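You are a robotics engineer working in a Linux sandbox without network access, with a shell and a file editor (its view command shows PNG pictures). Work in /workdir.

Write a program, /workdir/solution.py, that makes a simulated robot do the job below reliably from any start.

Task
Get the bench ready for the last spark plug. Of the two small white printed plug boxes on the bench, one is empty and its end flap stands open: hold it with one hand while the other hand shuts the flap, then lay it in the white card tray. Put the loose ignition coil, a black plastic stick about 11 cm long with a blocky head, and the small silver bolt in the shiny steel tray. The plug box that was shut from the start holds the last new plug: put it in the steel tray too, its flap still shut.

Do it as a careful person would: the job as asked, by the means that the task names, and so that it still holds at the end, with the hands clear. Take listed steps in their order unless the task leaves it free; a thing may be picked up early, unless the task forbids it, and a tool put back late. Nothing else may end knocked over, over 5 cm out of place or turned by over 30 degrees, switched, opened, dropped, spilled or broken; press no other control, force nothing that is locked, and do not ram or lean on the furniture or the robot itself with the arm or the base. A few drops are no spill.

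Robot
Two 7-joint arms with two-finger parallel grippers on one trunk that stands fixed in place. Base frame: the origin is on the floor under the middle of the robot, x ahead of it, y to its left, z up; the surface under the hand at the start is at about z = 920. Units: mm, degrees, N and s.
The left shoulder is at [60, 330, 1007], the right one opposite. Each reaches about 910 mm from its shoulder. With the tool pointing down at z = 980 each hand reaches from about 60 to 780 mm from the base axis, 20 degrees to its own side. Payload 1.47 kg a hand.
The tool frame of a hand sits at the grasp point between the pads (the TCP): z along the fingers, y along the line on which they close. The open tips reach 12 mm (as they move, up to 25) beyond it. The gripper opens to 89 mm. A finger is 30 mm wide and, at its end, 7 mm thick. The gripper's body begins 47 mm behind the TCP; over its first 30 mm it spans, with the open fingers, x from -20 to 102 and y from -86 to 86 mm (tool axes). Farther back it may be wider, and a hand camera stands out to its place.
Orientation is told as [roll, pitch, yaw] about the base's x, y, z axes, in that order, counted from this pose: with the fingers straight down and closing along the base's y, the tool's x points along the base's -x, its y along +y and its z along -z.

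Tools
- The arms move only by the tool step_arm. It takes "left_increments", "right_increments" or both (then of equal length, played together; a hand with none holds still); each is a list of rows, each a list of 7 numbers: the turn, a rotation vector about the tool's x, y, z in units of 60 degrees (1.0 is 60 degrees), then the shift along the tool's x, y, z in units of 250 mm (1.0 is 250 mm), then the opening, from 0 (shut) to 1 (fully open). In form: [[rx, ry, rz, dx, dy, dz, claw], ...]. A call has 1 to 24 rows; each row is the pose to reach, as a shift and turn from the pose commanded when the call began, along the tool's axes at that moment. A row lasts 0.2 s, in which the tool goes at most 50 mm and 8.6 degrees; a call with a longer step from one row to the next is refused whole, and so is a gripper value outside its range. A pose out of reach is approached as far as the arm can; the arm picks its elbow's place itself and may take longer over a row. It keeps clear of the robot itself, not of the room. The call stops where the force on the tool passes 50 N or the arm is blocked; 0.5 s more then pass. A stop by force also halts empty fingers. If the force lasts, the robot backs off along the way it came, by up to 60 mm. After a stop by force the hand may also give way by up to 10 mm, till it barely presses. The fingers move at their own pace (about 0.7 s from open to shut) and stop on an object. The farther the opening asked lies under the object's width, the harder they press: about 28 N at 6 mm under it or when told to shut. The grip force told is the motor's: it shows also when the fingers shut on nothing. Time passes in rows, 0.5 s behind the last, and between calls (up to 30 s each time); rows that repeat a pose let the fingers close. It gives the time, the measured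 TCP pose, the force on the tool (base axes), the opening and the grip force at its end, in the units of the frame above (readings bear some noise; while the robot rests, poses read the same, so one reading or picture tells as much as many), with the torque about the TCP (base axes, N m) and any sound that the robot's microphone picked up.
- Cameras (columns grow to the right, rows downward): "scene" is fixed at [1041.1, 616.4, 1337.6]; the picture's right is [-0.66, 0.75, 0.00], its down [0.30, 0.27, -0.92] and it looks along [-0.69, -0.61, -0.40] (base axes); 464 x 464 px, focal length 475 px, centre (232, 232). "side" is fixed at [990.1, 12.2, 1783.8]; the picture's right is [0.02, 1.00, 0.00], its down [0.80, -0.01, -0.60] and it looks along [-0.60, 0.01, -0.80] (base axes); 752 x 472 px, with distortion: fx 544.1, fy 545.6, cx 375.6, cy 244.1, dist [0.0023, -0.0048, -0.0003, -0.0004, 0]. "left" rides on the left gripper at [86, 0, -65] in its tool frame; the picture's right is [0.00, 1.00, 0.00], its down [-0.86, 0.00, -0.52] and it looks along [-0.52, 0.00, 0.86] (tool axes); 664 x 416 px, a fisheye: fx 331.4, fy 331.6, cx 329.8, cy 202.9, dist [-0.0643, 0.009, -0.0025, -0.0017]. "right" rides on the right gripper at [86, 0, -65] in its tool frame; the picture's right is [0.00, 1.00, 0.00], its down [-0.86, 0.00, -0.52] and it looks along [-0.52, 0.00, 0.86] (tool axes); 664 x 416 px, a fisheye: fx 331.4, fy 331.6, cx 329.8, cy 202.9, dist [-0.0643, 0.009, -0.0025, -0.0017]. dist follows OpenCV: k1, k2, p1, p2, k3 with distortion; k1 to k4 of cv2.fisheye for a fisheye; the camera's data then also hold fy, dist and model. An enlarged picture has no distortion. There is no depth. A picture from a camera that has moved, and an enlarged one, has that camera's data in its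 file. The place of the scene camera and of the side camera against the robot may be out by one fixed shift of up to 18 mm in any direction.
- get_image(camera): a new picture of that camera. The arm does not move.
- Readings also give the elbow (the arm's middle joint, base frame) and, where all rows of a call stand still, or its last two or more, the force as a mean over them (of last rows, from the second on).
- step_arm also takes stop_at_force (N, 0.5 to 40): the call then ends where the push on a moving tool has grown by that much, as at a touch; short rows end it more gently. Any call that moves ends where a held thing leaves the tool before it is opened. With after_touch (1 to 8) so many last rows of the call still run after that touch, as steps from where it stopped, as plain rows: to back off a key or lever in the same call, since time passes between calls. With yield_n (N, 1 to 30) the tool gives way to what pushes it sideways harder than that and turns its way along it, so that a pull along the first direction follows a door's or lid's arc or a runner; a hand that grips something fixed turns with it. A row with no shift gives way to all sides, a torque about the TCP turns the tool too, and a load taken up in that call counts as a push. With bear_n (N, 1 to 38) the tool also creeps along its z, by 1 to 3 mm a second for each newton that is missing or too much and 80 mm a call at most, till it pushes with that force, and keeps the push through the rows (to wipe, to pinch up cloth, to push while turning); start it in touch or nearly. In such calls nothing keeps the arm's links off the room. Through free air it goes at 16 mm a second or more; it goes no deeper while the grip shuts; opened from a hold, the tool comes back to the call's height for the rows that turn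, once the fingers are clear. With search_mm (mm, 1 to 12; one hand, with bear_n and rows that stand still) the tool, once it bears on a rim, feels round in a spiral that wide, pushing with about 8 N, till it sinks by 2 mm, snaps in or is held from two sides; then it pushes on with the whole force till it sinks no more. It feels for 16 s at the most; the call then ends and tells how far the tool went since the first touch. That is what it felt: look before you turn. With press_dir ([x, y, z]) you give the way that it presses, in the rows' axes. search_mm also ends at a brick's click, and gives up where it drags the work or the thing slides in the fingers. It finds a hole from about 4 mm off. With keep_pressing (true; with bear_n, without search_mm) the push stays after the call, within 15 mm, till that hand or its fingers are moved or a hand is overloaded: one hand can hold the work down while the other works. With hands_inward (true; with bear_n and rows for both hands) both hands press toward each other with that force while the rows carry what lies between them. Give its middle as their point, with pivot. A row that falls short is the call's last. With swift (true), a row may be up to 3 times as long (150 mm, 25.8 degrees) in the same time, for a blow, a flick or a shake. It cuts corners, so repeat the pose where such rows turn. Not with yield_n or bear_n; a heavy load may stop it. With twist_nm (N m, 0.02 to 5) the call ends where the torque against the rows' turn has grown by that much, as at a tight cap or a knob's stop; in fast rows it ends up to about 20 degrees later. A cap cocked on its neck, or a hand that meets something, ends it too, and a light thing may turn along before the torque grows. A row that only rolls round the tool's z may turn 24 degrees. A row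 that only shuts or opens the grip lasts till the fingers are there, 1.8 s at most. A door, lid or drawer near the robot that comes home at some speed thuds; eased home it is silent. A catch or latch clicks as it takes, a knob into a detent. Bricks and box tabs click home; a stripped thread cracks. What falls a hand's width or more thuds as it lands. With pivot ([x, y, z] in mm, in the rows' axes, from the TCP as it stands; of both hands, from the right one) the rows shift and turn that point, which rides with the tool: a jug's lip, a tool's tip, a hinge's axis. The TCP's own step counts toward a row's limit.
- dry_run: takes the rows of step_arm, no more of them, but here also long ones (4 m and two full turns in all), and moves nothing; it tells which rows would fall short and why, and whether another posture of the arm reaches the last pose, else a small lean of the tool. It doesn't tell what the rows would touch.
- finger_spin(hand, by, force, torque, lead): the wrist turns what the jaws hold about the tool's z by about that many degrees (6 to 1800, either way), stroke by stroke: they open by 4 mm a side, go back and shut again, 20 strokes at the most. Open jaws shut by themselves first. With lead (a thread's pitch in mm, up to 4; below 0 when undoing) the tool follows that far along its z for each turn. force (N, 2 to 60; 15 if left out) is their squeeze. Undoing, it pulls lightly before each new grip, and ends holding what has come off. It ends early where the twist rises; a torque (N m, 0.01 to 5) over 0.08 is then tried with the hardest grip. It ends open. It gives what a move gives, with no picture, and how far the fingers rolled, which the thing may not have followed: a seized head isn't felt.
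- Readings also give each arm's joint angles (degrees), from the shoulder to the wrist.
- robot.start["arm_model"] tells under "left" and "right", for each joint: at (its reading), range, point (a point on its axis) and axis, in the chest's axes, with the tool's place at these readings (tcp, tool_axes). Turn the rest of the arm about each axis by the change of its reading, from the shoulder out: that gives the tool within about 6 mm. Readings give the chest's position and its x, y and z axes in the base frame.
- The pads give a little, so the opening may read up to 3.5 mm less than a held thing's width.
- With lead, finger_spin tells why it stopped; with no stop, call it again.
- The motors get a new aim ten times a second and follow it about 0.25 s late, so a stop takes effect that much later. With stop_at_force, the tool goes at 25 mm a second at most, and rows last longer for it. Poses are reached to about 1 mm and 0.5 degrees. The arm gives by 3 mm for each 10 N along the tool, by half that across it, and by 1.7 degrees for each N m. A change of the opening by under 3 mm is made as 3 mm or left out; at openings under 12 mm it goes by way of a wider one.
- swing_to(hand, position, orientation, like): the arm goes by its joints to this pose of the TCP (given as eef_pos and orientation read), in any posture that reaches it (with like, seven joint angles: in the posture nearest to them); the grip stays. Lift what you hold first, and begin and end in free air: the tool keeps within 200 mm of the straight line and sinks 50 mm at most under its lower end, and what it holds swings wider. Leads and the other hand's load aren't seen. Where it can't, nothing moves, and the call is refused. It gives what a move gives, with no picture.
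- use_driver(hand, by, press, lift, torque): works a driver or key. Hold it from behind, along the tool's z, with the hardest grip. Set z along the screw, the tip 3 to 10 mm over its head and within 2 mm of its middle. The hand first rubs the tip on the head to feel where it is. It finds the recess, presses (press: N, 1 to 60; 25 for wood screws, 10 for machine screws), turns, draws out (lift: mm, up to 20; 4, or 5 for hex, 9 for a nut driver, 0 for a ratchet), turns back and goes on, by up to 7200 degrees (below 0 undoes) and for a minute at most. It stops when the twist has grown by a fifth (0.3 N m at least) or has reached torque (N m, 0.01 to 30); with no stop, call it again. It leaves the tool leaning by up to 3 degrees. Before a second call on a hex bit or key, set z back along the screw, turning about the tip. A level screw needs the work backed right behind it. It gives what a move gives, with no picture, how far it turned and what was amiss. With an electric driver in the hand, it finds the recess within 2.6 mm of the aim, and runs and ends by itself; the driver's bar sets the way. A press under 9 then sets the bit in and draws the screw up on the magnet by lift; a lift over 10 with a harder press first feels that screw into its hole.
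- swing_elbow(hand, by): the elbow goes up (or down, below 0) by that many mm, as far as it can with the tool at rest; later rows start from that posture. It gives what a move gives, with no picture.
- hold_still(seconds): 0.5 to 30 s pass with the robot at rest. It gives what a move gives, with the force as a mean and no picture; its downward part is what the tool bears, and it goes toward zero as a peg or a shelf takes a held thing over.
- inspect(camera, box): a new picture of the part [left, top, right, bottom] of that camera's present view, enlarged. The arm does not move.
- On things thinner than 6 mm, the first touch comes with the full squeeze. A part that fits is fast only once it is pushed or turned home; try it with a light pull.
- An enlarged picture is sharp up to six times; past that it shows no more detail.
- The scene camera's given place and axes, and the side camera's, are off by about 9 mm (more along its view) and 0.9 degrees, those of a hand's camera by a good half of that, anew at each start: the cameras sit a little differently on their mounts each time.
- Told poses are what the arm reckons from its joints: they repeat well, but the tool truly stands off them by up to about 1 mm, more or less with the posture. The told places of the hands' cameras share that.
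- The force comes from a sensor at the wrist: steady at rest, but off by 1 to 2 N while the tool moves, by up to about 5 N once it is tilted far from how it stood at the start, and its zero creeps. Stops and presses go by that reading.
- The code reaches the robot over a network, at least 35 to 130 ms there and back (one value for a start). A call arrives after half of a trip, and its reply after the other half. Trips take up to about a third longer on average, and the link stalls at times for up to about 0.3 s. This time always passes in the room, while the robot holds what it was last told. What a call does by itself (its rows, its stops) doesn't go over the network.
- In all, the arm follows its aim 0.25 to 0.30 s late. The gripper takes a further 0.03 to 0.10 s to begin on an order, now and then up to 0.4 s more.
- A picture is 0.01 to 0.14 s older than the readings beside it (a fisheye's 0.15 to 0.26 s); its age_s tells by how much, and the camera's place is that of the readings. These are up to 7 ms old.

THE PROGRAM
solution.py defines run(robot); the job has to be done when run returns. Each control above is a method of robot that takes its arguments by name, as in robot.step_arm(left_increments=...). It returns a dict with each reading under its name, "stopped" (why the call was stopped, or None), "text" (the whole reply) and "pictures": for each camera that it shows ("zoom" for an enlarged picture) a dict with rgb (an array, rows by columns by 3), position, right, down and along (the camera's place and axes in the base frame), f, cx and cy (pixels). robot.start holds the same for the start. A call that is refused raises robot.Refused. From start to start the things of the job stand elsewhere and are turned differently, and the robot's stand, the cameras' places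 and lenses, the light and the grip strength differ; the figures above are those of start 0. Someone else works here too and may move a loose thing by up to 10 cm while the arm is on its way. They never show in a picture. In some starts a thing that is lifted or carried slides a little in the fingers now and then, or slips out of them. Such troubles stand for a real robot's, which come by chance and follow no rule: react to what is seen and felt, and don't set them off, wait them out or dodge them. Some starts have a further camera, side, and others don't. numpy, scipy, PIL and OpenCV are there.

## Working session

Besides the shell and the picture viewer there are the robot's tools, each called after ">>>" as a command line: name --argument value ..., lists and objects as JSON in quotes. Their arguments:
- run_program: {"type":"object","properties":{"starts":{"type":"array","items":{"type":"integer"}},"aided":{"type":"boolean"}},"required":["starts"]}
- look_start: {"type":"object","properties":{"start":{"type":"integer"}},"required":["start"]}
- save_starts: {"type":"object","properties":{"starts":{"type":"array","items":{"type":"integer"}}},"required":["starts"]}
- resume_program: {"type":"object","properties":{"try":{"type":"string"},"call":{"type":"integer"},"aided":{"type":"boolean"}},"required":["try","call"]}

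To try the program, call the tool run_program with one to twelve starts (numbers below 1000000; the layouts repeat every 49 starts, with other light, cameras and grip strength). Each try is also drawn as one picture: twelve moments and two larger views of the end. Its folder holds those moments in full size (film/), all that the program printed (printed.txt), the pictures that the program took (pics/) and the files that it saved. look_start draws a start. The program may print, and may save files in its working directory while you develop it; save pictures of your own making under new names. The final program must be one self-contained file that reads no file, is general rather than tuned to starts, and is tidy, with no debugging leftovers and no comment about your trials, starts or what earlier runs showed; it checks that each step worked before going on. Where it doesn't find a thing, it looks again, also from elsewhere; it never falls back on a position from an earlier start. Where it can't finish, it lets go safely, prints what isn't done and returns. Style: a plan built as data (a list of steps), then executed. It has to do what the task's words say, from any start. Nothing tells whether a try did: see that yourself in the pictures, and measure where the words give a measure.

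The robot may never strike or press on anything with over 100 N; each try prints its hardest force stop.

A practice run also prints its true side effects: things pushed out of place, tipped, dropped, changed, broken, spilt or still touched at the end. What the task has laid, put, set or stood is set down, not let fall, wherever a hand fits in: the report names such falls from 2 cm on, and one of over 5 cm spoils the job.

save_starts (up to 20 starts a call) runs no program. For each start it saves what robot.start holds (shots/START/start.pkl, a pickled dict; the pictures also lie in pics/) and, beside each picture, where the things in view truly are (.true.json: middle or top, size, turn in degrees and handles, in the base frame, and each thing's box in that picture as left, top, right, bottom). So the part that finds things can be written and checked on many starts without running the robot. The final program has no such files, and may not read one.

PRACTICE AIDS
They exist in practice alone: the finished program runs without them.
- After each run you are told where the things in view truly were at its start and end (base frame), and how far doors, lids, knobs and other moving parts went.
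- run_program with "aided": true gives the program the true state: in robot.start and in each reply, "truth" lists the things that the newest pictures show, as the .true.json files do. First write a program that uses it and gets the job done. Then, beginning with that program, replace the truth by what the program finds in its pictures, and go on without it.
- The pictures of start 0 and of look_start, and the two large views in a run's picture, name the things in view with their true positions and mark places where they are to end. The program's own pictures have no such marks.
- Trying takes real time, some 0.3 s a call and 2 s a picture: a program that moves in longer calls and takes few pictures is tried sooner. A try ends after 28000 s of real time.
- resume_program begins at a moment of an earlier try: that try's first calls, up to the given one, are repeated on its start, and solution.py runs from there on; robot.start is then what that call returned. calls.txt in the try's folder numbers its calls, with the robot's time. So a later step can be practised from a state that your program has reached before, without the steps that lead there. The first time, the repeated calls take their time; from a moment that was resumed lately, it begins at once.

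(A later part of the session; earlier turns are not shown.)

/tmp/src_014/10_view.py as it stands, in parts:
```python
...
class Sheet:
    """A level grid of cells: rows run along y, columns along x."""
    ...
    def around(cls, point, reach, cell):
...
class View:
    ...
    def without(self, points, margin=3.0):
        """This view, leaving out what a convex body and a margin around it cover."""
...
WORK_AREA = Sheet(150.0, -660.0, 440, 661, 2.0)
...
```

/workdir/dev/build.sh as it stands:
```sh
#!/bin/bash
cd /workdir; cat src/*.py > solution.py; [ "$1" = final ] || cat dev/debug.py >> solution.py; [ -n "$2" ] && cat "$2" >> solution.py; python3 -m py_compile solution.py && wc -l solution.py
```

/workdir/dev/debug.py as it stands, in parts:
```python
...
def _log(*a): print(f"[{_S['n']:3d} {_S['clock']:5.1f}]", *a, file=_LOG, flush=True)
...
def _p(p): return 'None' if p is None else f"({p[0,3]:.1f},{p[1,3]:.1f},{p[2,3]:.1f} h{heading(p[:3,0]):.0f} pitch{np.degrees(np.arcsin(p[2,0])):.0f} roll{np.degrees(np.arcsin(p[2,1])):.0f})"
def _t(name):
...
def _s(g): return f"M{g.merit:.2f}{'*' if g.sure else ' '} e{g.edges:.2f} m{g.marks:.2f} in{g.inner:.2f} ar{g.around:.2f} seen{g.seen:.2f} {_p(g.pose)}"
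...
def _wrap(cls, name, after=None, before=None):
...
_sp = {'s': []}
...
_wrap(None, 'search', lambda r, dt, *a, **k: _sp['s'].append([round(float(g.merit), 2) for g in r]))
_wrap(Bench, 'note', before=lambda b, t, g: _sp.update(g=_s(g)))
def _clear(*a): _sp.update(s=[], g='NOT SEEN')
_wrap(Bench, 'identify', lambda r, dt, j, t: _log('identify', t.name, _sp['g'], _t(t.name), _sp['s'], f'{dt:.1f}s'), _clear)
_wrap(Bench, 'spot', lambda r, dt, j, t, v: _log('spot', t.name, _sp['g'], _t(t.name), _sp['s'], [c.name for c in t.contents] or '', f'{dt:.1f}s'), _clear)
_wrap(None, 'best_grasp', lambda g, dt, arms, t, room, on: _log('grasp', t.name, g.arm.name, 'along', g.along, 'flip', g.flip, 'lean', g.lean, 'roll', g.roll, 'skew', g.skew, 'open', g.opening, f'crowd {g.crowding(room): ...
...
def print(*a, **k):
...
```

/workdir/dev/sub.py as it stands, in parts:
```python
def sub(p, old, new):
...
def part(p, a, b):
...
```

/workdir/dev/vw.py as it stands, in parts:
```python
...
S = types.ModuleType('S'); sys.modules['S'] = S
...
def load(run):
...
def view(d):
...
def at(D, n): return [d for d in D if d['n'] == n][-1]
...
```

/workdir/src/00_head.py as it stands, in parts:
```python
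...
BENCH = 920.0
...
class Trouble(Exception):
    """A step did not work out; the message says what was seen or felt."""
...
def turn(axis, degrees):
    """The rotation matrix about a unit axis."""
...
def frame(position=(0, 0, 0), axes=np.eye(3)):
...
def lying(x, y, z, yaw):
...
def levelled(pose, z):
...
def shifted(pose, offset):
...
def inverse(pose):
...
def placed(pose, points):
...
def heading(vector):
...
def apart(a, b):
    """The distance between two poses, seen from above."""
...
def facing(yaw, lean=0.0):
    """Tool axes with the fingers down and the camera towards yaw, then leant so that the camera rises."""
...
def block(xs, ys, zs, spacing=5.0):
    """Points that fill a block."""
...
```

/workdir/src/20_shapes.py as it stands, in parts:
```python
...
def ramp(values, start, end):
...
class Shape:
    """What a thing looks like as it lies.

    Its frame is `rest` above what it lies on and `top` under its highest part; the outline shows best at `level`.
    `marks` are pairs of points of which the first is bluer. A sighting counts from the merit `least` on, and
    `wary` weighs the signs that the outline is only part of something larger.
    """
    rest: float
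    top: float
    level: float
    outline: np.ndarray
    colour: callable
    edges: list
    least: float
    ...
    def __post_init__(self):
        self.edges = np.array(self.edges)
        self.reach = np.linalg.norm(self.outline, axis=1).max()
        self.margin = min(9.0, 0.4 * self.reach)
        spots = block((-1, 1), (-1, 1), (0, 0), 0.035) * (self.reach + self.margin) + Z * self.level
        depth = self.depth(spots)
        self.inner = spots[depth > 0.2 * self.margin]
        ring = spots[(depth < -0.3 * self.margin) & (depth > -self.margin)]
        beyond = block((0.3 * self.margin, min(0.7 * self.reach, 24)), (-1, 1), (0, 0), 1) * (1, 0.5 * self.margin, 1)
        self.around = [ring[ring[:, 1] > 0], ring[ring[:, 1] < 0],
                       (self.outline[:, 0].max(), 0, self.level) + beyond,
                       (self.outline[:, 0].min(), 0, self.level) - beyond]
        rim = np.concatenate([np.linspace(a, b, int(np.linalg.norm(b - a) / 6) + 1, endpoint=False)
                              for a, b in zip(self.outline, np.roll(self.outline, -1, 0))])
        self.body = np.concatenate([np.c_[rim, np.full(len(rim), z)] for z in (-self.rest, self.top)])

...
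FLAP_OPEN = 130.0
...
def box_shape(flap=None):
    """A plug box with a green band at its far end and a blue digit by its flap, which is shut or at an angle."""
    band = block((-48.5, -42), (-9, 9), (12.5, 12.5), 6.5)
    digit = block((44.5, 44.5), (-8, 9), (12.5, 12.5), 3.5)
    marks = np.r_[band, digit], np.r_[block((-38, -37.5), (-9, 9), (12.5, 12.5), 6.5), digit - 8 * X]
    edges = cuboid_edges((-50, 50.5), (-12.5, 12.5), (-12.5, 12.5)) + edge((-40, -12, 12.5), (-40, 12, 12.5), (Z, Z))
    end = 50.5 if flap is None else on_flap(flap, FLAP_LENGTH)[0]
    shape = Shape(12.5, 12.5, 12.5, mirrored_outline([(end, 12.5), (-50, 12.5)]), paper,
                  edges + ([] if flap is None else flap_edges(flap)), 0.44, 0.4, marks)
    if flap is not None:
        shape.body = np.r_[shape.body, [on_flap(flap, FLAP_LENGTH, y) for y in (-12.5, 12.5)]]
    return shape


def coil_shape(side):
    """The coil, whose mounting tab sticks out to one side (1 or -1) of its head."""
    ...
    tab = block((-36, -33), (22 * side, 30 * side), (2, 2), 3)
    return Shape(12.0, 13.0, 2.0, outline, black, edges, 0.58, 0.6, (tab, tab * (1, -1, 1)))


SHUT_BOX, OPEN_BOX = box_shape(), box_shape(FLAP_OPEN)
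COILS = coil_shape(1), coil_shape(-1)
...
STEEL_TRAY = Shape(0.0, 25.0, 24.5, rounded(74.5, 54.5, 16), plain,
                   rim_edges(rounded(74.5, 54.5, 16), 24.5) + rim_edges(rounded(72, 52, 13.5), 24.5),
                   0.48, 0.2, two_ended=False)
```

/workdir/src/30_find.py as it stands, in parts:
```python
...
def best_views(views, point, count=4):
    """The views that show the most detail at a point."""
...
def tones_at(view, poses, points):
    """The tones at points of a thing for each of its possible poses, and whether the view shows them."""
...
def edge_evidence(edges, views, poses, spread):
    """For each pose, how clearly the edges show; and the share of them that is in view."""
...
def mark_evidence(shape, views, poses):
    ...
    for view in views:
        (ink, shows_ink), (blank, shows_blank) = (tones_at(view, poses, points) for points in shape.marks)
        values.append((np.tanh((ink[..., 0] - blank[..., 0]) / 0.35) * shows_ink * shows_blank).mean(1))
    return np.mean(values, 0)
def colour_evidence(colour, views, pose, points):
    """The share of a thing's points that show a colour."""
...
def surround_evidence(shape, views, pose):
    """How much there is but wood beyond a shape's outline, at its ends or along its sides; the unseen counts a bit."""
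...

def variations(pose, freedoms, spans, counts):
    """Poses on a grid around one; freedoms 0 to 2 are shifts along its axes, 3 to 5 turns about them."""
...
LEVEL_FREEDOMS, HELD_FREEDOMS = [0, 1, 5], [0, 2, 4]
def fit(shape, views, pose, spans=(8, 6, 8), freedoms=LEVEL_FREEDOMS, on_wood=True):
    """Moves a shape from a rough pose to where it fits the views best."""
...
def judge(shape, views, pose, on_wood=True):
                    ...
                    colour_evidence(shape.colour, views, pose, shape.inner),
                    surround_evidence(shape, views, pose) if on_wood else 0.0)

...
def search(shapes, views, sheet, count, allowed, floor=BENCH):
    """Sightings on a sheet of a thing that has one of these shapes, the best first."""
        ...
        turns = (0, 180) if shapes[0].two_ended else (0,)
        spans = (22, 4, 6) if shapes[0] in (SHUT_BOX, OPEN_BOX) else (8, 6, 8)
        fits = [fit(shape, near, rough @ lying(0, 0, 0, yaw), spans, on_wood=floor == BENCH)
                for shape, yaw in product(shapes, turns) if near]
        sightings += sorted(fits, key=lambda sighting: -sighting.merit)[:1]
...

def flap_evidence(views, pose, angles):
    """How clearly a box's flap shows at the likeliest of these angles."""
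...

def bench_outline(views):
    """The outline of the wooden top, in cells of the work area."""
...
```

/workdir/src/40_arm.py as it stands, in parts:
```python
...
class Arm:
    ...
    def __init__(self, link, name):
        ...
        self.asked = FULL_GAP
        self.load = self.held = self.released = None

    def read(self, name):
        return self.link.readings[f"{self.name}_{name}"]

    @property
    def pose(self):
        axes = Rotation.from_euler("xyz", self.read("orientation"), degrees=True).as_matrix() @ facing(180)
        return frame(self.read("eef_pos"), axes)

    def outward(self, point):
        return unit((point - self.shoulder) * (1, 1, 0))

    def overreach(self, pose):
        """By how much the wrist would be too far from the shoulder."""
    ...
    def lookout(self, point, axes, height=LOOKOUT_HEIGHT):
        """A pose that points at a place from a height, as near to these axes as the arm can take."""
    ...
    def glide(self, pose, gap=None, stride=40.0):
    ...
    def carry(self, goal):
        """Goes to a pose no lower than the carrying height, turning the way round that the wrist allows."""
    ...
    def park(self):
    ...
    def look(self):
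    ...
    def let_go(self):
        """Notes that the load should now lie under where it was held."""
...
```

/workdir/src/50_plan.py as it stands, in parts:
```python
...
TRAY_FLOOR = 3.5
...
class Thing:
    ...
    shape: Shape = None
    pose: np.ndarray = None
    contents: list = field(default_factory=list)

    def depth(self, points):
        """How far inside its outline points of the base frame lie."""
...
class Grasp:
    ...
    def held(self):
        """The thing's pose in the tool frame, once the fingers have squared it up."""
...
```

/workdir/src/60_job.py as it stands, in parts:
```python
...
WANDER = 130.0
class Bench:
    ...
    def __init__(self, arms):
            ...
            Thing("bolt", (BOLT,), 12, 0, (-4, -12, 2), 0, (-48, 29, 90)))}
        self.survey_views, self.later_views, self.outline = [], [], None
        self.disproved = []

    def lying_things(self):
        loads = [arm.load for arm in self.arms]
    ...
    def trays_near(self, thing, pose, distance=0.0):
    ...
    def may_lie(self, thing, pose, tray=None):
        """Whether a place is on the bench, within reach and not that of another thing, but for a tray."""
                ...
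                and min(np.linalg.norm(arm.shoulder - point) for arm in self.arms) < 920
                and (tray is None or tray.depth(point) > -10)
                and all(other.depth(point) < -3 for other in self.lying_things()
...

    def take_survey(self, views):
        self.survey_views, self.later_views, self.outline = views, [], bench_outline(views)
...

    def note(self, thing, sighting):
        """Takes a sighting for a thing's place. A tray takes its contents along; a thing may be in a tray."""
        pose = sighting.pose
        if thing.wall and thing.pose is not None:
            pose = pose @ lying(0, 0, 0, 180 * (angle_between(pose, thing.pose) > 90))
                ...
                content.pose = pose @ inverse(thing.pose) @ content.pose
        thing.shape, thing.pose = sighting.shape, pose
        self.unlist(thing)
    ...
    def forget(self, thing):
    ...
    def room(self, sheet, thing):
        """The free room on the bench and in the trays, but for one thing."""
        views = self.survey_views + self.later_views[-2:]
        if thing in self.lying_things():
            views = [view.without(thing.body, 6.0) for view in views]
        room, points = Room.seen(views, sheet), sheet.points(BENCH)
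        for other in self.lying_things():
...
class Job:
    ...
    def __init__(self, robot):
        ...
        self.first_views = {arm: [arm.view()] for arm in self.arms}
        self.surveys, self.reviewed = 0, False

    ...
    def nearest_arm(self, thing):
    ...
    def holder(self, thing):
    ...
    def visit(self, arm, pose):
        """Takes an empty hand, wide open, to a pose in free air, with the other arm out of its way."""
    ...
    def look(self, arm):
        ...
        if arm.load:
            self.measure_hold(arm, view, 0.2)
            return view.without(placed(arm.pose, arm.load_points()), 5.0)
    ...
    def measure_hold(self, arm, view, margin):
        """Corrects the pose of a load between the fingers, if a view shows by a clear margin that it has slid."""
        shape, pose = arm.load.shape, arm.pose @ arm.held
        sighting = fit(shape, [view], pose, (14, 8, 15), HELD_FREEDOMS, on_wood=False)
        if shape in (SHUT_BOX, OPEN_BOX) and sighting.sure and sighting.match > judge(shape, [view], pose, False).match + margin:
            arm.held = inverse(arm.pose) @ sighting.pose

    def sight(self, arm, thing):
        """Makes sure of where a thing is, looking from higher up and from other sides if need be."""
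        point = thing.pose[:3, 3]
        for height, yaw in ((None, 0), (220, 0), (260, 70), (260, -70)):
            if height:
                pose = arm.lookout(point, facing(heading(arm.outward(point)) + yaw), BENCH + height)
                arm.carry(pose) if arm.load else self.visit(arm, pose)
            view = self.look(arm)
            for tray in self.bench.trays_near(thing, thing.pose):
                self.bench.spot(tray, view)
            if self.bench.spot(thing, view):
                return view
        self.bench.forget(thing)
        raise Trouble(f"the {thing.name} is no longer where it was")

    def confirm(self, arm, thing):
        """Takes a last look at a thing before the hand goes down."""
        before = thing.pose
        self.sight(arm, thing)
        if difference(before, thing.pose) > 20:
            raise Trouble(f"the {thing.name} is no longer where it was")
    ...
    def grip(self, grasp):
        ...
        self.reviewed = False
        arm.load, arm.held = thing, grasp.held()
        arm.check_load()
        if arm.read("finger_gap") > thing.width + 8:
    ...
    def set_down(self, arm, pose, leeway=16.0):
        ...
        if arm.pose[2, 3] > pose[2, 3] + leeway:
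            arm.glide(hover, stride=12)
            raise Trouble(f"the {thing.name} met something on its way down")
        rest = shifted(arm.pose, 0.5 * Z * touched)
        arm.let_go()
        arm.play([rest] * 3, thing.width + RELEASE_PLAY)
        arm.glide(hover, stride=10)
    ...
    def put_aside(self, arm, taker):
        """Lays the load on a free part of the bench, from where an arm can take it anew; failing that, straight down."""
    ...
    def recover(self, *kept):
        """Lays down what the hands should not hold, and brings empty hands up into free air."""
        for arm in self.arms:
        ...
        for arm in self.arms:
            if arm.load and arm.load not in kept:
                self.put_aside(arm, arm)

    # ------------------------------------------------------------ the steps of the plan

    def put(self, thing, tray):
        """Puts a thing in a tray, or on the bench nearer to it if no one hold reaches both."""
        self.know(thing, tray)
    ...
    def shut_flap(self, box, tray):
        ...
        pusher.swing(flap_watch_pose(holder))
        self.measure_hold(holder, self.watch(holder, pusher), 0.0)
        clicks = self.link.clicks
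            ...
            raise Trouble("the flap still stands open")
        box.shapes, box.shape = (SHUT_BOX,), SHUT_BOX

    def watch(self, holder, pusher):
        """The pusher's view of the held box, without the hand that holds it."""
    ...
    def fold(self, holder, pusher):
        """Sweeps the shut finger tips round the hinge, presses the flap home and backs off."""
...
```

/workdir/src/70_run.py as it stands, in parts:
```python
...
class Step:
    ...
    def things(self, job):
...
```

View /tmp/m.png

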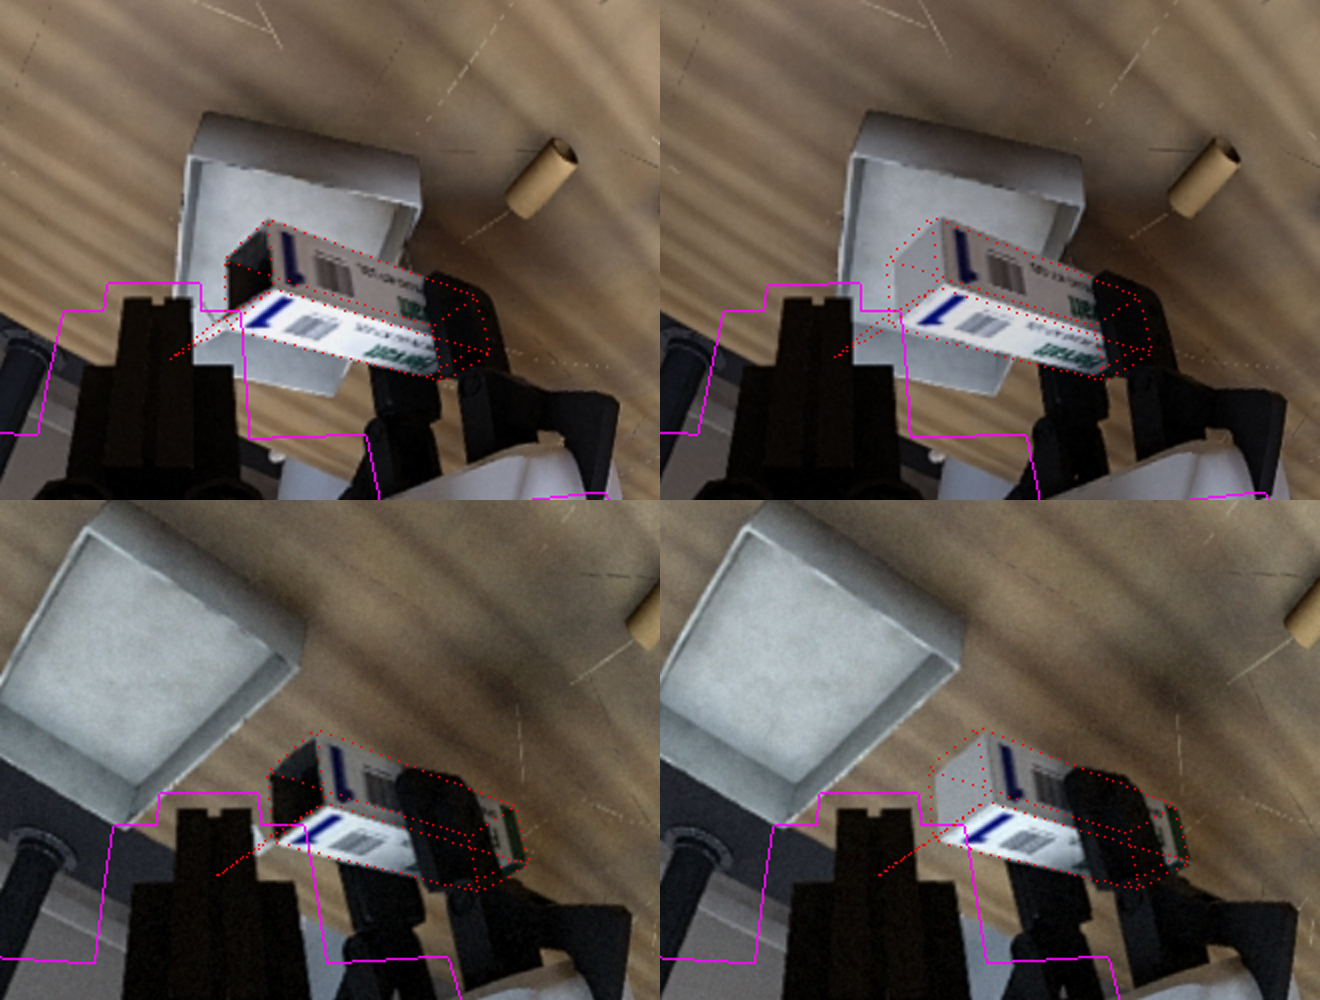

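```bash
cd /workdir && cat dev/sub.py && cat > /tmp/e1.py <<'E'
exec(open('dev/sub.py').read())
sub('20','''    `marks` are pairs of points of which the first is bluer. A sighting counts from the merit `least` on, and
    `wary` weighs the signs that the outline is only part of something larger.''',
'''    `marks` are two sets of points and the tone by which the first stands out. A sighting counts from the merit
    `least` on, and `wary` weighs the signs that the outline is only part of something larger.''')
sub('20','''        self.margin = min(9.0, 0.4 * self.reach)
''','''        self.length = np.ptp(self.outline[:, 0])
        self.middle = frame((self.outline[:, 0].min() + self.length / 2) * X)
        self.margin = min(9.0, 0.4 * self.reach)
''')
sub('20','''    marks = np.r_[band, digit], np.r_[block((-38, -37.5), (-9, 9), (12.5, 12.5), 6.5), digit - 8 * X]''',
'''    marks = np.r_[band, digit], np.r_[block((-38, -37.5), (-9, 9), (12.5, 12.5), 6.5), digit - 8 * X], (2.9, 0)''')
sub('20','''(tab, tab * (1, -1, 1)))''','''(tab, tab * (1, -1, 1), (1.5, -1)))''')
sub('20','''SHUT_BOX, OPEN_BOX = box_shape(), box_shape(FLAP_OPEN)''','''BOXES = SHUT_BOX, OPEN_BOX = box_shape(), box_shape(FLAP_OPEN)''')
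sub('30','''for points in shape.marks)
        values.append((np.tanh((ink[..., 0] - blank[..., 0]) / 0.35) * shows_ink * shows_blank).mean(1))''',
'''for points in shape.marks[:2])
        values.append((np.tanh((ink - blank) @ shape.marks[2]) * shows_ink * shows_blank).mean(1))''')
sub('30','''    @property
    def sure(self):
        return self.merit >= self.shape.least and self.seen > 0.3
''','''    @property
    def sure(self):
        return self.merit >= self.shape.least and self.seen > 0.3

    @property
    def fair(self):
        """Whether it would be sure but for what lies close by."""
        return self.merit + 0.8 * self.shape.wary * self.around >= self.shape.least and self.seen > 0.3
''')
sub('30','''def variations(''','''def run_on_evidence(shape, views, pose):
    """How clearly a shape's edges run on beyond one of its ends, as those of a tray's wall do."""
    beyond = np.array([pose @ frame(side * shape.length * X) for side in (1, -1)])
    return edge_evidence(shape.edges, views, beyond, 1.2)[0].max() ** 2


def variations(''')
sub('30','''surround_evidence(shape, views, pose) if on_wood else 0.0)''','''(surround_evidence if on_wood else run_on_evidence)(shape, views, pose))''')
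sub('30','''        spans = (22, 4, 6) if shapes[0] in (SHUT_BOX, OPEN_BOX) else (8, 6, 8)
        fits = [fit(shape, near, rough @ lying(0, 0, 0, yaw), spans, on_wood=floor == BENCH)
                for shape, yaw in product(shapes, turns) if near]''','''        spans = (22, 5, 7) if shapes[0] in BOXES else (8, 6, 8)
        fits = [fit(shape, near, rough @ shapes[0].middle @ lying(0, 0, 0, yaw) @ inverse(shape.middle), spans,
                    on_wood=floor == BENCH) for shape, yaw in product(shapes, turns) if near]''')
E
python3 /tmp/e1.py; python3 /tmp/t1.py | grep -v rough
cat > /tmp/t3.py <<'E'
import sys; sys.path.insert(0,'/workdir/dev')
from vw import *
for run,ns in (('015_start8',(82,102,124,128,136,140)),('015_start22',(101,121,164,167))):
    D=load(run)
    for n in ns:
        d=at(D,n); v=view(d); tray=d['known']['steel tray'][0]
        print(run,n)
        for name,shapes,tn in (('coil',S.COILS,'ignition coil'),('bolt',(S.BOLT,),'coil bolt'),('box',(S.SHUT_BOX,),'number 3 plug box')):
            t=d['truth'][tn]
            if np.hypot(*(np.array(t['centre'][:2])-tray[:2,3]))>80: continue
            r=S.search(shapes,[v],S.Sheet.around(tray[:3,3],130,1.5),5,lambda p:S.STEEL_TRAY.depth(S.placed(S.inverse(tray),p[:3,3]))>6,923.5)
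            print('  ',name,t['centre'],[(f'M{s.merit:.2f} e{s.edges:.2f} m{s.marks:.2f} a{s.around:.2f}',s.pose[:2,3].round().tolist(),round(S.heading(s.pose[:3,0]))) for s in r[:3]])
E
python3 /tmp/t3.py
```

```text
def sub(p, old, new):
    p='/workdir/src/'+[f for f in __import__('os').listdir('/workdir/src') if f.startswith(p)][0] if p[0].isdigit() else p
    s=open(p).read(); assert s.count(old)==1, (p, old, s.count(old)); open(p,'w').write(s.replace(old,new))
def part(p, a, b):
    p='/workdir/src/'+[f for f in __import__('os').listdir('/workdir/src') if f.startswith(p)][0] if p[0].isdigit() else p
    s=open(p).read(); i=s.index(a); return s[i:s.index(b,i)] if b else s[i:]
[37] true fit 0.54 0.55 0.45 0.99 0.31 0.49 [747.29 -57.22]
   [(np.float64(0.51), array([ 751., -151.]), -90), (np.float64(0.16), array([731., -76.]), 50), (np.float64(-0.03), array([ 842., -235.]), 89)]
[40] true fit 0.68 0.56 0.78 0.98 0.16 1.0 [747.62 -57.45]
   [(np.float64(0.69), array([748., -57.]), 50), (np.float64(0.58), array([ 751., -151.]), -90), (np.float64(0.07), array([ 845., -235.]), 98)]
[43] true fit 0.67 0.58 0.89 0.96 0.29 1.0 [747.33 -56.72]
   [(np.float64(0.67), array([747., -57.]), 50), (np.float64(0.17), array([726., -82.]), 50), (np.float64(0.09), array([455.,  65.]), -87)]
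[37, 40] true fit 0.64 0.56 0.61 0.98 0.16 0.72 [747.63 -57.45]
   [(np.float64(0.64), array([748., -57.]), 50), (np.float64(0.54), array([ 751., -151.]), -90), (np.float64(-0.04), array([ 842., -233.]), 94)]
[37, 40, 43] true fit 0.66 0.56 0.7 0.98 0.16 0.8 [747.57 -57.16]
   [(np.float64(0.65), array([747., -57.]), 50), (np.float64(0.54), array([ 751., -151.]), -90), (np.float64(-0.04), array([ 842., -233.]), 94)]
015_start8 82
   coil [368.0, 266.0, 936.0] [('M0.80 e0.70 m0.52 a0.02', [359.0, 268.0], 80), ('M0.47 e0.35 m0.95 a0.03', [406.0, 340.0], 170), ('M0.35 e0.30 m0.91 a0.03', [432.0, 297.0], -102)]
015_start8 102
   coil [368.0, 266.0, 936.0] [('M0.78 e0.61 m0.91 a0.02', [351.0, 272.0], 66), ('M0.64 e0.54 m0.92 a0.03', [368.0, 218.0], -11), ('M0.58 e0.40 m0.95 a0.04', [375.0, 275.0], -70)]
   bolt [405.0, 225.0, 929.0] [('M0.43 e0.76 m0.00 a0.27', [337.0, 271.0], 87), ('M0.06 e0.59 m0.00 a0.09', [424.0, 213.0], 69), ('M-0.05 e0.52 m0.00 a0.07', [445.0, 322.0], 87)]
015_start8 124
   coil [368.0, 266.0, 936.0] [('M0.86 e0.71 m0.71 a0.03', [359.0, 265.0], 79), ('M0.68 e0.50 m0.97 a0.01', [369.0, 215.0], -21), ('M0.38 e0.40 m0.90 a0.07', [370.0, 312.0], -106)]
   bolt [405.0, 225.0, 929.0] [('M0.57 e0.77 m0.00 a0.17', [332.0, 238.0], -108)]
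   box [407.0, 287.0, 936.0] [('M0.59 e0.54 m0.41 a0.03', [394.0, 329.0], -10), ('M0.51 e0.49 m0.19 a0.05', [419.0, 286.0], 79), ('M0.44 e0.40 m0.36 a0.07', [391.0, 299.0], -102)]
015_start8 128
   coil [368.0, 266.0, 936.0] [('M0.85 e0.69 m0.87 a0.08', [358.0, 263.0], 78), ('M0.67 e0.48 m0.99 a0.01', [371.0, 216.0], -17), ('M0.33 e0.38 m0.95 a0.02', [420.0, 241.0], 79)]
   bolt [405.0, 225.0, 929.0] [('M0.63 e0.79 m0.00 a0.13', [331.0, 233.0], -101), ('M0.59 e0.69 m0.00 a0.08', [420.0, 339.0], -8)]
   box [407.0, 287.0, 936.0] [('M0.59 e0.54 m0.37 a0.06', [417.0, 287.0], 79), ('M0.54 e0.55 m0.08 a0.04', [389.0, 295.0], 79), ('M0.53 e0.62 m0.10 a0.04', [393.0, 332.0], -12)]
015_start8 136
   coil [368.0, 266.0, 936.0] [('M0.76 e0.57 m0.92 a0.01', [386.0, 290.0], 71), ('M0.76 e0.62 m0.76 a0.04', [344.0, 267.0], 78), ('M0.75 e0.58 m0.98 a0.07', [369.0, 263.0], 76)]
   bolt [405.0, 225.0, 929.0] [('M0.45 e0.79 m0.00 a0.28', [341.0, 221.0], -24), ('M0.37 e0.51 m0.00 a0.11', [351.0, 345.0], -104), ('M0.30 e0.71 m0.00 a0.34', [334.0, 242.0], -96)]
   box [407.0, 287.0, 936.0] [('M0.93 e0.76 m0.97 a0.06', [408.0, 286.0], -101), ('M0.55 e0.66 m0.01 a0.08', [414.0, 318.0], -100), ('M0.25 e0.53 m0.17 a0.02', [367.0, 233.0], 169)]
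015_start8 140
   coil [368.0, 266.0, 936.0] [('M0.84 e0.62 m0.95 a0.02', [359.0, 270.0], 79), ('M0.64 e0.44 m0.95 a0.01', [370.0, 275.0], 94), ('M0.62 e0.48 m0.99 a0.02', [370.0, 237.0], -16)]
   bolt [405.0, 225.0, 929.0] [('M0.67 e0.79 m0.00 a0.09', [395.0, 247.0], 172), ('M0.44 e0.76 m0.00 a0.27', [338.0, 276.0], 76)]
   box [407.0, 287.0, 936.0] [('M0.83 e0.68 m0.99 a0.08', [407.0, 286.0], -100), ('M0.24 e0.62 m0.05 a0.05', [373.0, 218.0], -11), ('M0.16 e0.56 m0.18 a0.03', [360.0, 264.0], 81)]
015_start22 101
   coil [483.0, 311.0, 936.0] [('M0.92 e0.73 m0.83 a0.02', [472.0, 314.0], 99), ('M0.54 e0.53 m0.97 a0.03', [445.0, 346.0], 92), ('M0.30 e0.41 m0.78 a0.07', [455.0, 374.0], 103)]
015_start22 121
   coil [482.0, 311.0, 936.0] [('M0.83 e0.66 m0.83 a0.03', [472.0, 310.0], 99), ('M0.72 e0.56 m0.81 a0.03', [478.0, 312.0], 113), ('M0.59 e0.52 m0.94 a0.02', [493.0, 264.0], 2)]
   bolt [524.0, 283.0, 929.0] [('M0.39 e0.58 m0.00 a0.16', [543.0, 272.0], -82), ('M0.38 e0.51 m0.00 a0.11', [531.0, 384.0], -75), ('M0.33 e0.52 m0.00 a0.16', [540.0, 297.0], 87)]
015_start22 164
   coil [482.0, 311.0, 936.0] [('M0.96 e0.76 m0.90 a0.02', [471.0, 311.0], 95), ('M0.58 e0.55 m0.93 a0.03', [455.0, 298.0], 103), ('M0.57 e0.50 m0.98 a0.03', [446.0, 345.0], 94)]
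   bolt [524.0, 283.0, 929.0] [('M0.56 e0.60 m0.00 a0.03', [517.0, 295.0], 12), ('M0.55 e0.64 m0.00 a0.08', [515.0, 312.0], -171)]
   box [513.0, 343.0, 936.0] [('M0.44 e0.51 m0.16 a0.03', [528.0, 306.0], -84), ('M0.44 e0.44 m0.52 a0.10', [491.0, 340.0], -77), ('M0.40 e0.58 m0.20 a0.03', [500.0, 272.0], 7)]
015_start22 167
   coil [482.0, 311.0, 936.0] [('M0.85 e0.68 m0.91 a0.07', [473.0, 305.0], 97), ('M0.69 e0.50 m0.99 a0.01', [500.0, 263.0], -2), ('M0.58 e0.56 m0.94 a0.03', [454.0, 295.0], 98)]
   bolt [524.0, 283.0, 929.0] [('M0.60 e0.78 m0.00 a0.15', [457.0, 270.0], -84)]
   box [513.0, 343.0, 936.0] [('M0.60 e0.57 m0.30 a0.07', [525.0, 344.0], 97), ('M0.55 e0.55 m0.21 a0.07', [493.0, 344.0], -82), ('M0.39 e0.65 m0.08 a0.06', [464.0, 340.0], 97)]
```

```bash
cd /workdir && cat > /tmp/e2.py <<'E'
exec(open('dev/sub.py').read())
sub('50','''    pose: np.ndarray = None
''','''    pose: np.ndarray = None
    confirmed: bool = False
''')
sub('60',part('60','        self.survey_views, self.later_views, self.outline = [], [], None','    def lying_things'),
'''        self.backdrop, self.later_views, self.outline = [], [], None
        self.disproved = []

''')
sub('60',part('60','    def take_survey','    def note('),
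'''    def leave_out(self, views, things):
        for thing in things:
            views = [view.without(thing.body, 5.0) for view in views]
        return views

    def take_survey(self, views):
        """Finds what is missing. The views without the things of the job are kept as a backdrop."""
        self.outline = bench_outline(views)
        for thing in self.things.values():
            if thing.pose is None:
                self.identify(thing, views)
        self.backdrop, self.later_views = self.leave_out(views, self.lying_things()), []

    def identify(self, thing, views):
        """Picks a thing out in a survey; the two boxes are told apart by the flap."""
        def allowed(pose):
            return self.may_lie(thing, pose) and all(apart(pose, p) > 15 for t, p in self.disproved if t is thing)

        is_box = thing.shapes[0] in BOXES
        sightings = search(BOXES if is_box else thing.shapes, views, WORK_AREA, 5, allowed)
        for sighting in sorted(sightings, key=lambda s: 0.0002 * np.linalg.norm(s.pose[:2, 3]) - s.merit):
            if is_box:
                evidence = flap_evidence(best_views(views, sighting.pose[:3, 3]), sighting.pose)
                sighting.shape = OPEN_BOX if evidence > 0.5 else SHUT_BOX
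            if sighting.sure and sighting.shape in thing.shapes:
                thing.confirmed = bool(thing.wall)
                return self.note(thing, sighting.shape, sighting.pose)

    def turned_up(self, thing, views):
        """Sightings of a thing, near its place, on wood that the backdrop shows bare."""
        views = self.leave_out(views, [other for other in self.lying_things() if other not in (thing, *thing.contents)])
        sheet = Sheet.around(thing.pose[:3, 3], WANDER + thing.shape.reach, 2.0 if thing.shape.reach > 30 else 1.2)

        def bare(pose):
            return colour_evidence(clutter, best_views(self.backdrop, pose[:3, 3]), pose, thing.shape.inner) < 0.4

        sightings = search(thing.shapes, views, sheet, 3, lambda pose: self.may_lie(thing, pose) and bare(pose))
        return [sighting for sighting in sightings if sighting.fair and bare(sighting.pose)]

    def spot(self, thing, views):
        """Finds a thing in new views, where it was or on the wood near there. Tells whether it did.

        What was laid in a tray may be lost in the glare; it counts as there unless it clearly shows outside.
        """
        on_wood = not self.trays_near(thing, thing.pose)
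        expected = levelled(thing.pose, BENCH + TRAY_FLOOR * (not on_wood) + thing.shape.rest)
        still, sightings = fit(thing.shape, views, expected, (6, 6, 7), on_wood=on_wood), self.turned_up(thing, views)
        if any(thing in tray.contents for tray in self.things.values()):
            unmoved = judge(thing.shape, views, expected, on_wood)
            sightings = ([sighting for sighting in sightings if sighting.sure and sighting.match > 0.55]
                         or [still if still.match > unmoved.match + 0.15 else unmoved])
        elif on_wood and (still.sure or thing.confirmed and still.seen > 0.3 and still.match > 0.6):
            sightings.append(still)
        elif not thing.confirmed:
            sightings = [sighting for sighting in sightings if sighting.sure]
        if sightings:
            best = max(sightings, key=lambda s: s.match - 0.0005 * apart(s.pose, expected))
            self.note(thing, best.shape, best.pose)
            thing.confirmed = True
        return bool(sightings)

    def spot_in_trays(self, thing, views):
        """Finds a thing that has dropped into a tray, or onto its rim. Tells whether it did."""
        sightings = []
        for tray in self.trays_near(thing, thing.pose, 40):
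            sightings += search(thing.shapes, self.leave_out(views, [c for c in tray.contents if c is not thing]),
                                Sheet.around(tray.pose[:3, 3], 130, 1.5), 5,
                                lambda pose: self.may_lie(thing, pose, tray), BENCH + TRAY_FLOOR)
        sightings = [sighting for sighting in sightings if sighting.sure]
        if self.trays_near(thing, thing.pose, -10):
            sightings.append(fit(thing.shape, views, shifted(thing.pose, TRAY_FLOOR * Z), (12, 12, 15), on_wood=False))
        if sightings:
            best = max(sightings, key=lambda s: s.merit - 0.002 * apart(s.pose, thing.pose))
            self.note(thing, best.shape, best.pose)
        return bool(sightings)

''')
sub('60','''    def note(self, thing, sighting):
        """Takes a sighting for a thing's place. A tray takes its contents along; a thing may be in a tray."""
        pose = sighting.pose
''','''    def note(self, thing, shape, pose):
        """Takes a pose for a thing's place. A tray takes its contents along; a thing may be in a tray."""
''')
sub('60','''thing.shape, thing.pose = sighting.shape, pose''','''thing.shape, thing.pose = shape, pose''')
sub('60','''(tray is None or tray.depth(point) > -10)''','''(tray is None or tray.depth(point) > 12 - 0.3 * (thing.shape.reach - 15))''')
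sub('60','''        views = self.survey_views + self.later_views[-2:]
        if thing in self.lying_things():
            views = [view.without(thing.body, 6.0) for view in views]
''','''        views = self.leave_out(self.backdrop + self.later_views, [thing] * (thing in self.lying_things()))
''')
sub('60','''            self.measure_hold(arm, view, 0.2)''','''            self.measure_hold(arm, view, 0.2)''')
sub('60',part('60','        shape, pose = arm.load.shape, arm.pose @ arm.held','    def confirm'),
'''        shape, pose = arm.load.shape, arm.pose @ arm.held
        if shape in BOXES:
            sighting = fit(shape, [view], pose, (14, 8, 15), HELD_FREEDOMS, on_wood=False)
            if sighting.match > max(judge(shape, [view], pose, False).match + margin, 0.55):
                arm.held = inverse(arm.pose) @ sighting.pose

    def sight(self, arm, thing):
        """Makes sure of where a thing is, looking from higher up and from other sides if need be."""
        point, views = thing.pose[:3, 3], []
        for yaw in (None, 0, 75, -75):
            if yaw is not None:
                axes = facing(heading(arm.outward(point)) + yaw)
                pose = arm.lookout(point + 60 * axes[:, 0], axes, BENCH + 240)
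                arm.carry(pose) if arm.load else self.visit(arm, pose)
            views.append(self.look(arm))
            for tray in self.bench.trays_near(thing, thing.pose, 40):
                self.bench.spot(tray, views[-1:])
            if self.bench.spot(thing, views[-1:]):
                return views[-1]
        if not (self.bench.spot(thing, views[1:]) or self.bench.spot_in_trays(thing, views[1:])):
            self.bench.forget(thing)
            raise Trouble(f"the {thing.name} is no longer where it was")
        return views[-1]

''')
sub('60','''        arm.load, arm.held = thing, grasp.held()
''','''        arm.load, arm.held, arm.trusted = thing, grasp.held(), True
''')
sub('40','''        self.load = self.held = self.released = None
''','''        self.load = self.held = self.released = None
        self.trusted = False
''')
sub('60','''            arm.glide(hover, stride=12)
            raise Trouble(f"the {thing.name} met something on its way down")
        rest = shifted(arm.pose, 0.5 * Z * touched)
        arm.let_go()
''','''            arm.trusted = False
            arm.glide(hover, stride=12)
            raise Trouble(f"the {thing.name} met something on its way down")
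        rest = shifted(arm.pose, 0.5 * Z * touched)
        arm.let_go()
        self.bench.note(thing, thing.shape, thing.pose)
''')
sub('60','''            if arm.load and arm.load not in kept:''','''            if arm.load and not (arm.load in kept and arm.trusted):''')
sub('60','''        """Lays down what the hands should not hold, and brings empty hands up into free air."""''','''        """Brings empty hands up into free air, and lays down what is not needed or not held as was thought."""''')
sub('60',part('60','        self.measure_hold(holder, self.watch(holder, pusher), 0.0)','        box.shapes, box.shape ='),
'''        self.measure_hold(holder, self.watch(holder, pusher), 0.03)
        clicks = self.link.clicks
        self.fold(holder, pusher)
        self.flap_clicked |= self.link.clicks > clicks
        view, pose = self.watch(holder, pusher), holder.pose @ holder.held
        pusher.park()
        ajar = not self.flap_clicked and flap_evidence([view], pose, range(30, 101, 10)) > 0.4
        if ajar or mouth_evidence(view, pose) > 0.5:
            holder.trusted = False
            raise Trouble("the flap still stands open")
''')
sub('60','''        self.surveys, self.reviewed = 0, False''','''        self.surveys, self.flap_clicked, self.reviewed = 0, False, False''')
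sub('60','''                self.bench.spot(thing, view)
        self.reviewed''','''                self.bench.spot(thing, [view])
        self.reviewed''')
sub('30','''def flap_evidence(views, pose, angles):''','''def flap_evidence(views, pose, angles=(FLAP_OPEN,)):''')
sub('30','''def bench_outline(''','''def mouth_evidence(view, pose):
    """How clearly a box's flap end shows as a hole, much darker than the card of its top."""
    end, top = block((50.5, 50.5), (-7, 7), (-7, 7)), block((10, 48), (-10, 10), (12.5, 12.5))
    end, top = (tones_at(view, pose[None], points)[0][..., 1] for points in (end, top))
    return ramp(np.percentile(top, 75) - np.median(end), 0.8, 2.0)


def bench_outline(''')
sub('dev/debug.py','''_wrap(Bench, 'note', before=lambda b, t, g: _sp.update(g=_s(g)))
def _clear(*a): _sp.update(s=[], g='NOT SEEN')
_wrap(Bench, 'identify', lambda r, dt, j, t: _log('identify', t.name, _sp['g'], _t(t.name), _sp['s'], f'{dt:.1f}s'), _clear)
_wrap(Bench, 'spot', lambda r, dt, j, t, v: _log('spot', t.name, _sp['g'], _t(t.name), _sp['s'], [c.name for c in t.contents] or '', f'{dt:.1f}s'), _clear)''',
'''_wrap(None, 'judge', lambda r, dt, *a, **k: _sp.setdefault('j', []).append(r))
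def _noted(b, t, shape, pose):
    g = [g for g in _sp.get('j', []) if g.pose is pose]; _sp.update(g=_s(g[-1]) if g else _p(pose))
_wrap(Bench, 'note', before=_noted)
def _clear(*a): _sp.update(s=[], j=[], g='NOT SEEN')
_wrap(Bench, 'identify', lambda r, dt, j, t, v: _log('identify', t.name, _sp['g'], _t(t.name), _sp['s'], f'{dt:.1f}s'), _clear)
_wrap(Bench, 'spot', lambda r, dt, j, t, v: _log('spot', t.name, _sp['g'], _t(t.name), _sp['s'], [c.name for c in t.contents] or '', f'{dt:.1f}s'), _clear)
_wrap(Bench, 'spot_in_trays', lambda r, dt, j, t, v: _log('INTRAY', t.name, _sp['g'], _t(t.name), _sp['s'], f'{dt:.1f}s'), _clear)
_wrap(None, 'mouth_evidence', lambda r, dt, *a: _log(f'mouth {r:.2f}', [(t['now'], t['pivot']) for k, t in _S['truth'].items() if 'flap' in k][-2:]))''')
E
python3 /tmp/e2.py
cat > /tmp/t2.py <<'E'
import sys; sys.path.insert(0,'/workdir/dev')
from vw import *
for run,ns,p in (('015_start8',(42,48),(470.7,-33.1,990.8)),('015_start22',(61,67),(470.7,-36.3,991.4))):
    D=load(run)
    pose=S.lying(*p,90)@S.frame(axes=S.turn(S.Y,-15))
    for n in ns:
        v=view(at(D,n))
        end, top = S.block((50.5, 50.5), (-7, 7), (-7, 7)), S.block((10, 48), (-10, 10), (12.5, 12.5))
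        end, top = (S.tones_at(v, pose[None], points)[0][..., 1] for points in (end, top))
        print(run,n,S.mouth_evidence(v,pose),np.percentile(top,75),np.median(end))
E
python3 /tmp/t2.py; cat dev/build.sh
```

```text
015_start8 42 1.0 0.71322775 -1.5170007
015_start8 48 0.0 0.71303433 0.34225392
015_start22 61 1.0 0.69522536 -1.5515872
015_start22 67 0.0 0.6420413 0.3235214
#!/bin/bash
cd /workdir; cat src/*.py > solution.py; [ "$1" = final ] || cat dev/debug.py >> solution.py; [ -n "$2" ] && cat "$2" >> solution.py; python3 -m py_compile solution.py && wc -l solution.py
```

```bash
cd /workdir && cat > /tmp/e3.py <<'E'
exec(open('dev/sub.py').read())
sub('60','''        """Makes sure of where a thing is, looking from higher up and from other sides if need be."""''',
'''        """Makes sure of where a thing is; if need be from higher up and from other sides, once the hand is empty."""''')
sub('60','''                pose = arm.lookout(point + 60 * axes[:, 0], axes, BENCH + 240)
                arm.carry(pose) if arm.load else self.visit(arm, pose)
''','''                self.visit(arm, arm.lookout(point + 60 * axes[:, 0], axes, BENCH + 240))
''')
sub('60','''                return views[-1]
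        if not (self''','''                return views[-1]
            if arm.load:
                arm.trusted, self.missed = False, thing
                raise Trouble(f"the {thing.name} is not where it was")
        if not (self''')
sub('60','''                self.put_aside(arm, arm)

''','''                self.put_aside(arm, arm)
        missed, self.missed = self.missed, None
        if missed:
            self.sight(self.nearest_arm(missed), missed)

''')
sub('60','''        self.surveys, self.flap_clicked, self.reviewed = 0, False, False''','''        self.surveys, self.missed, self.flap_clicked, self.reviewed = 0, None, False, False''')
E
python3 /tmp/e3.py; dev/build.sh
```

```text
1735 solution.py
```

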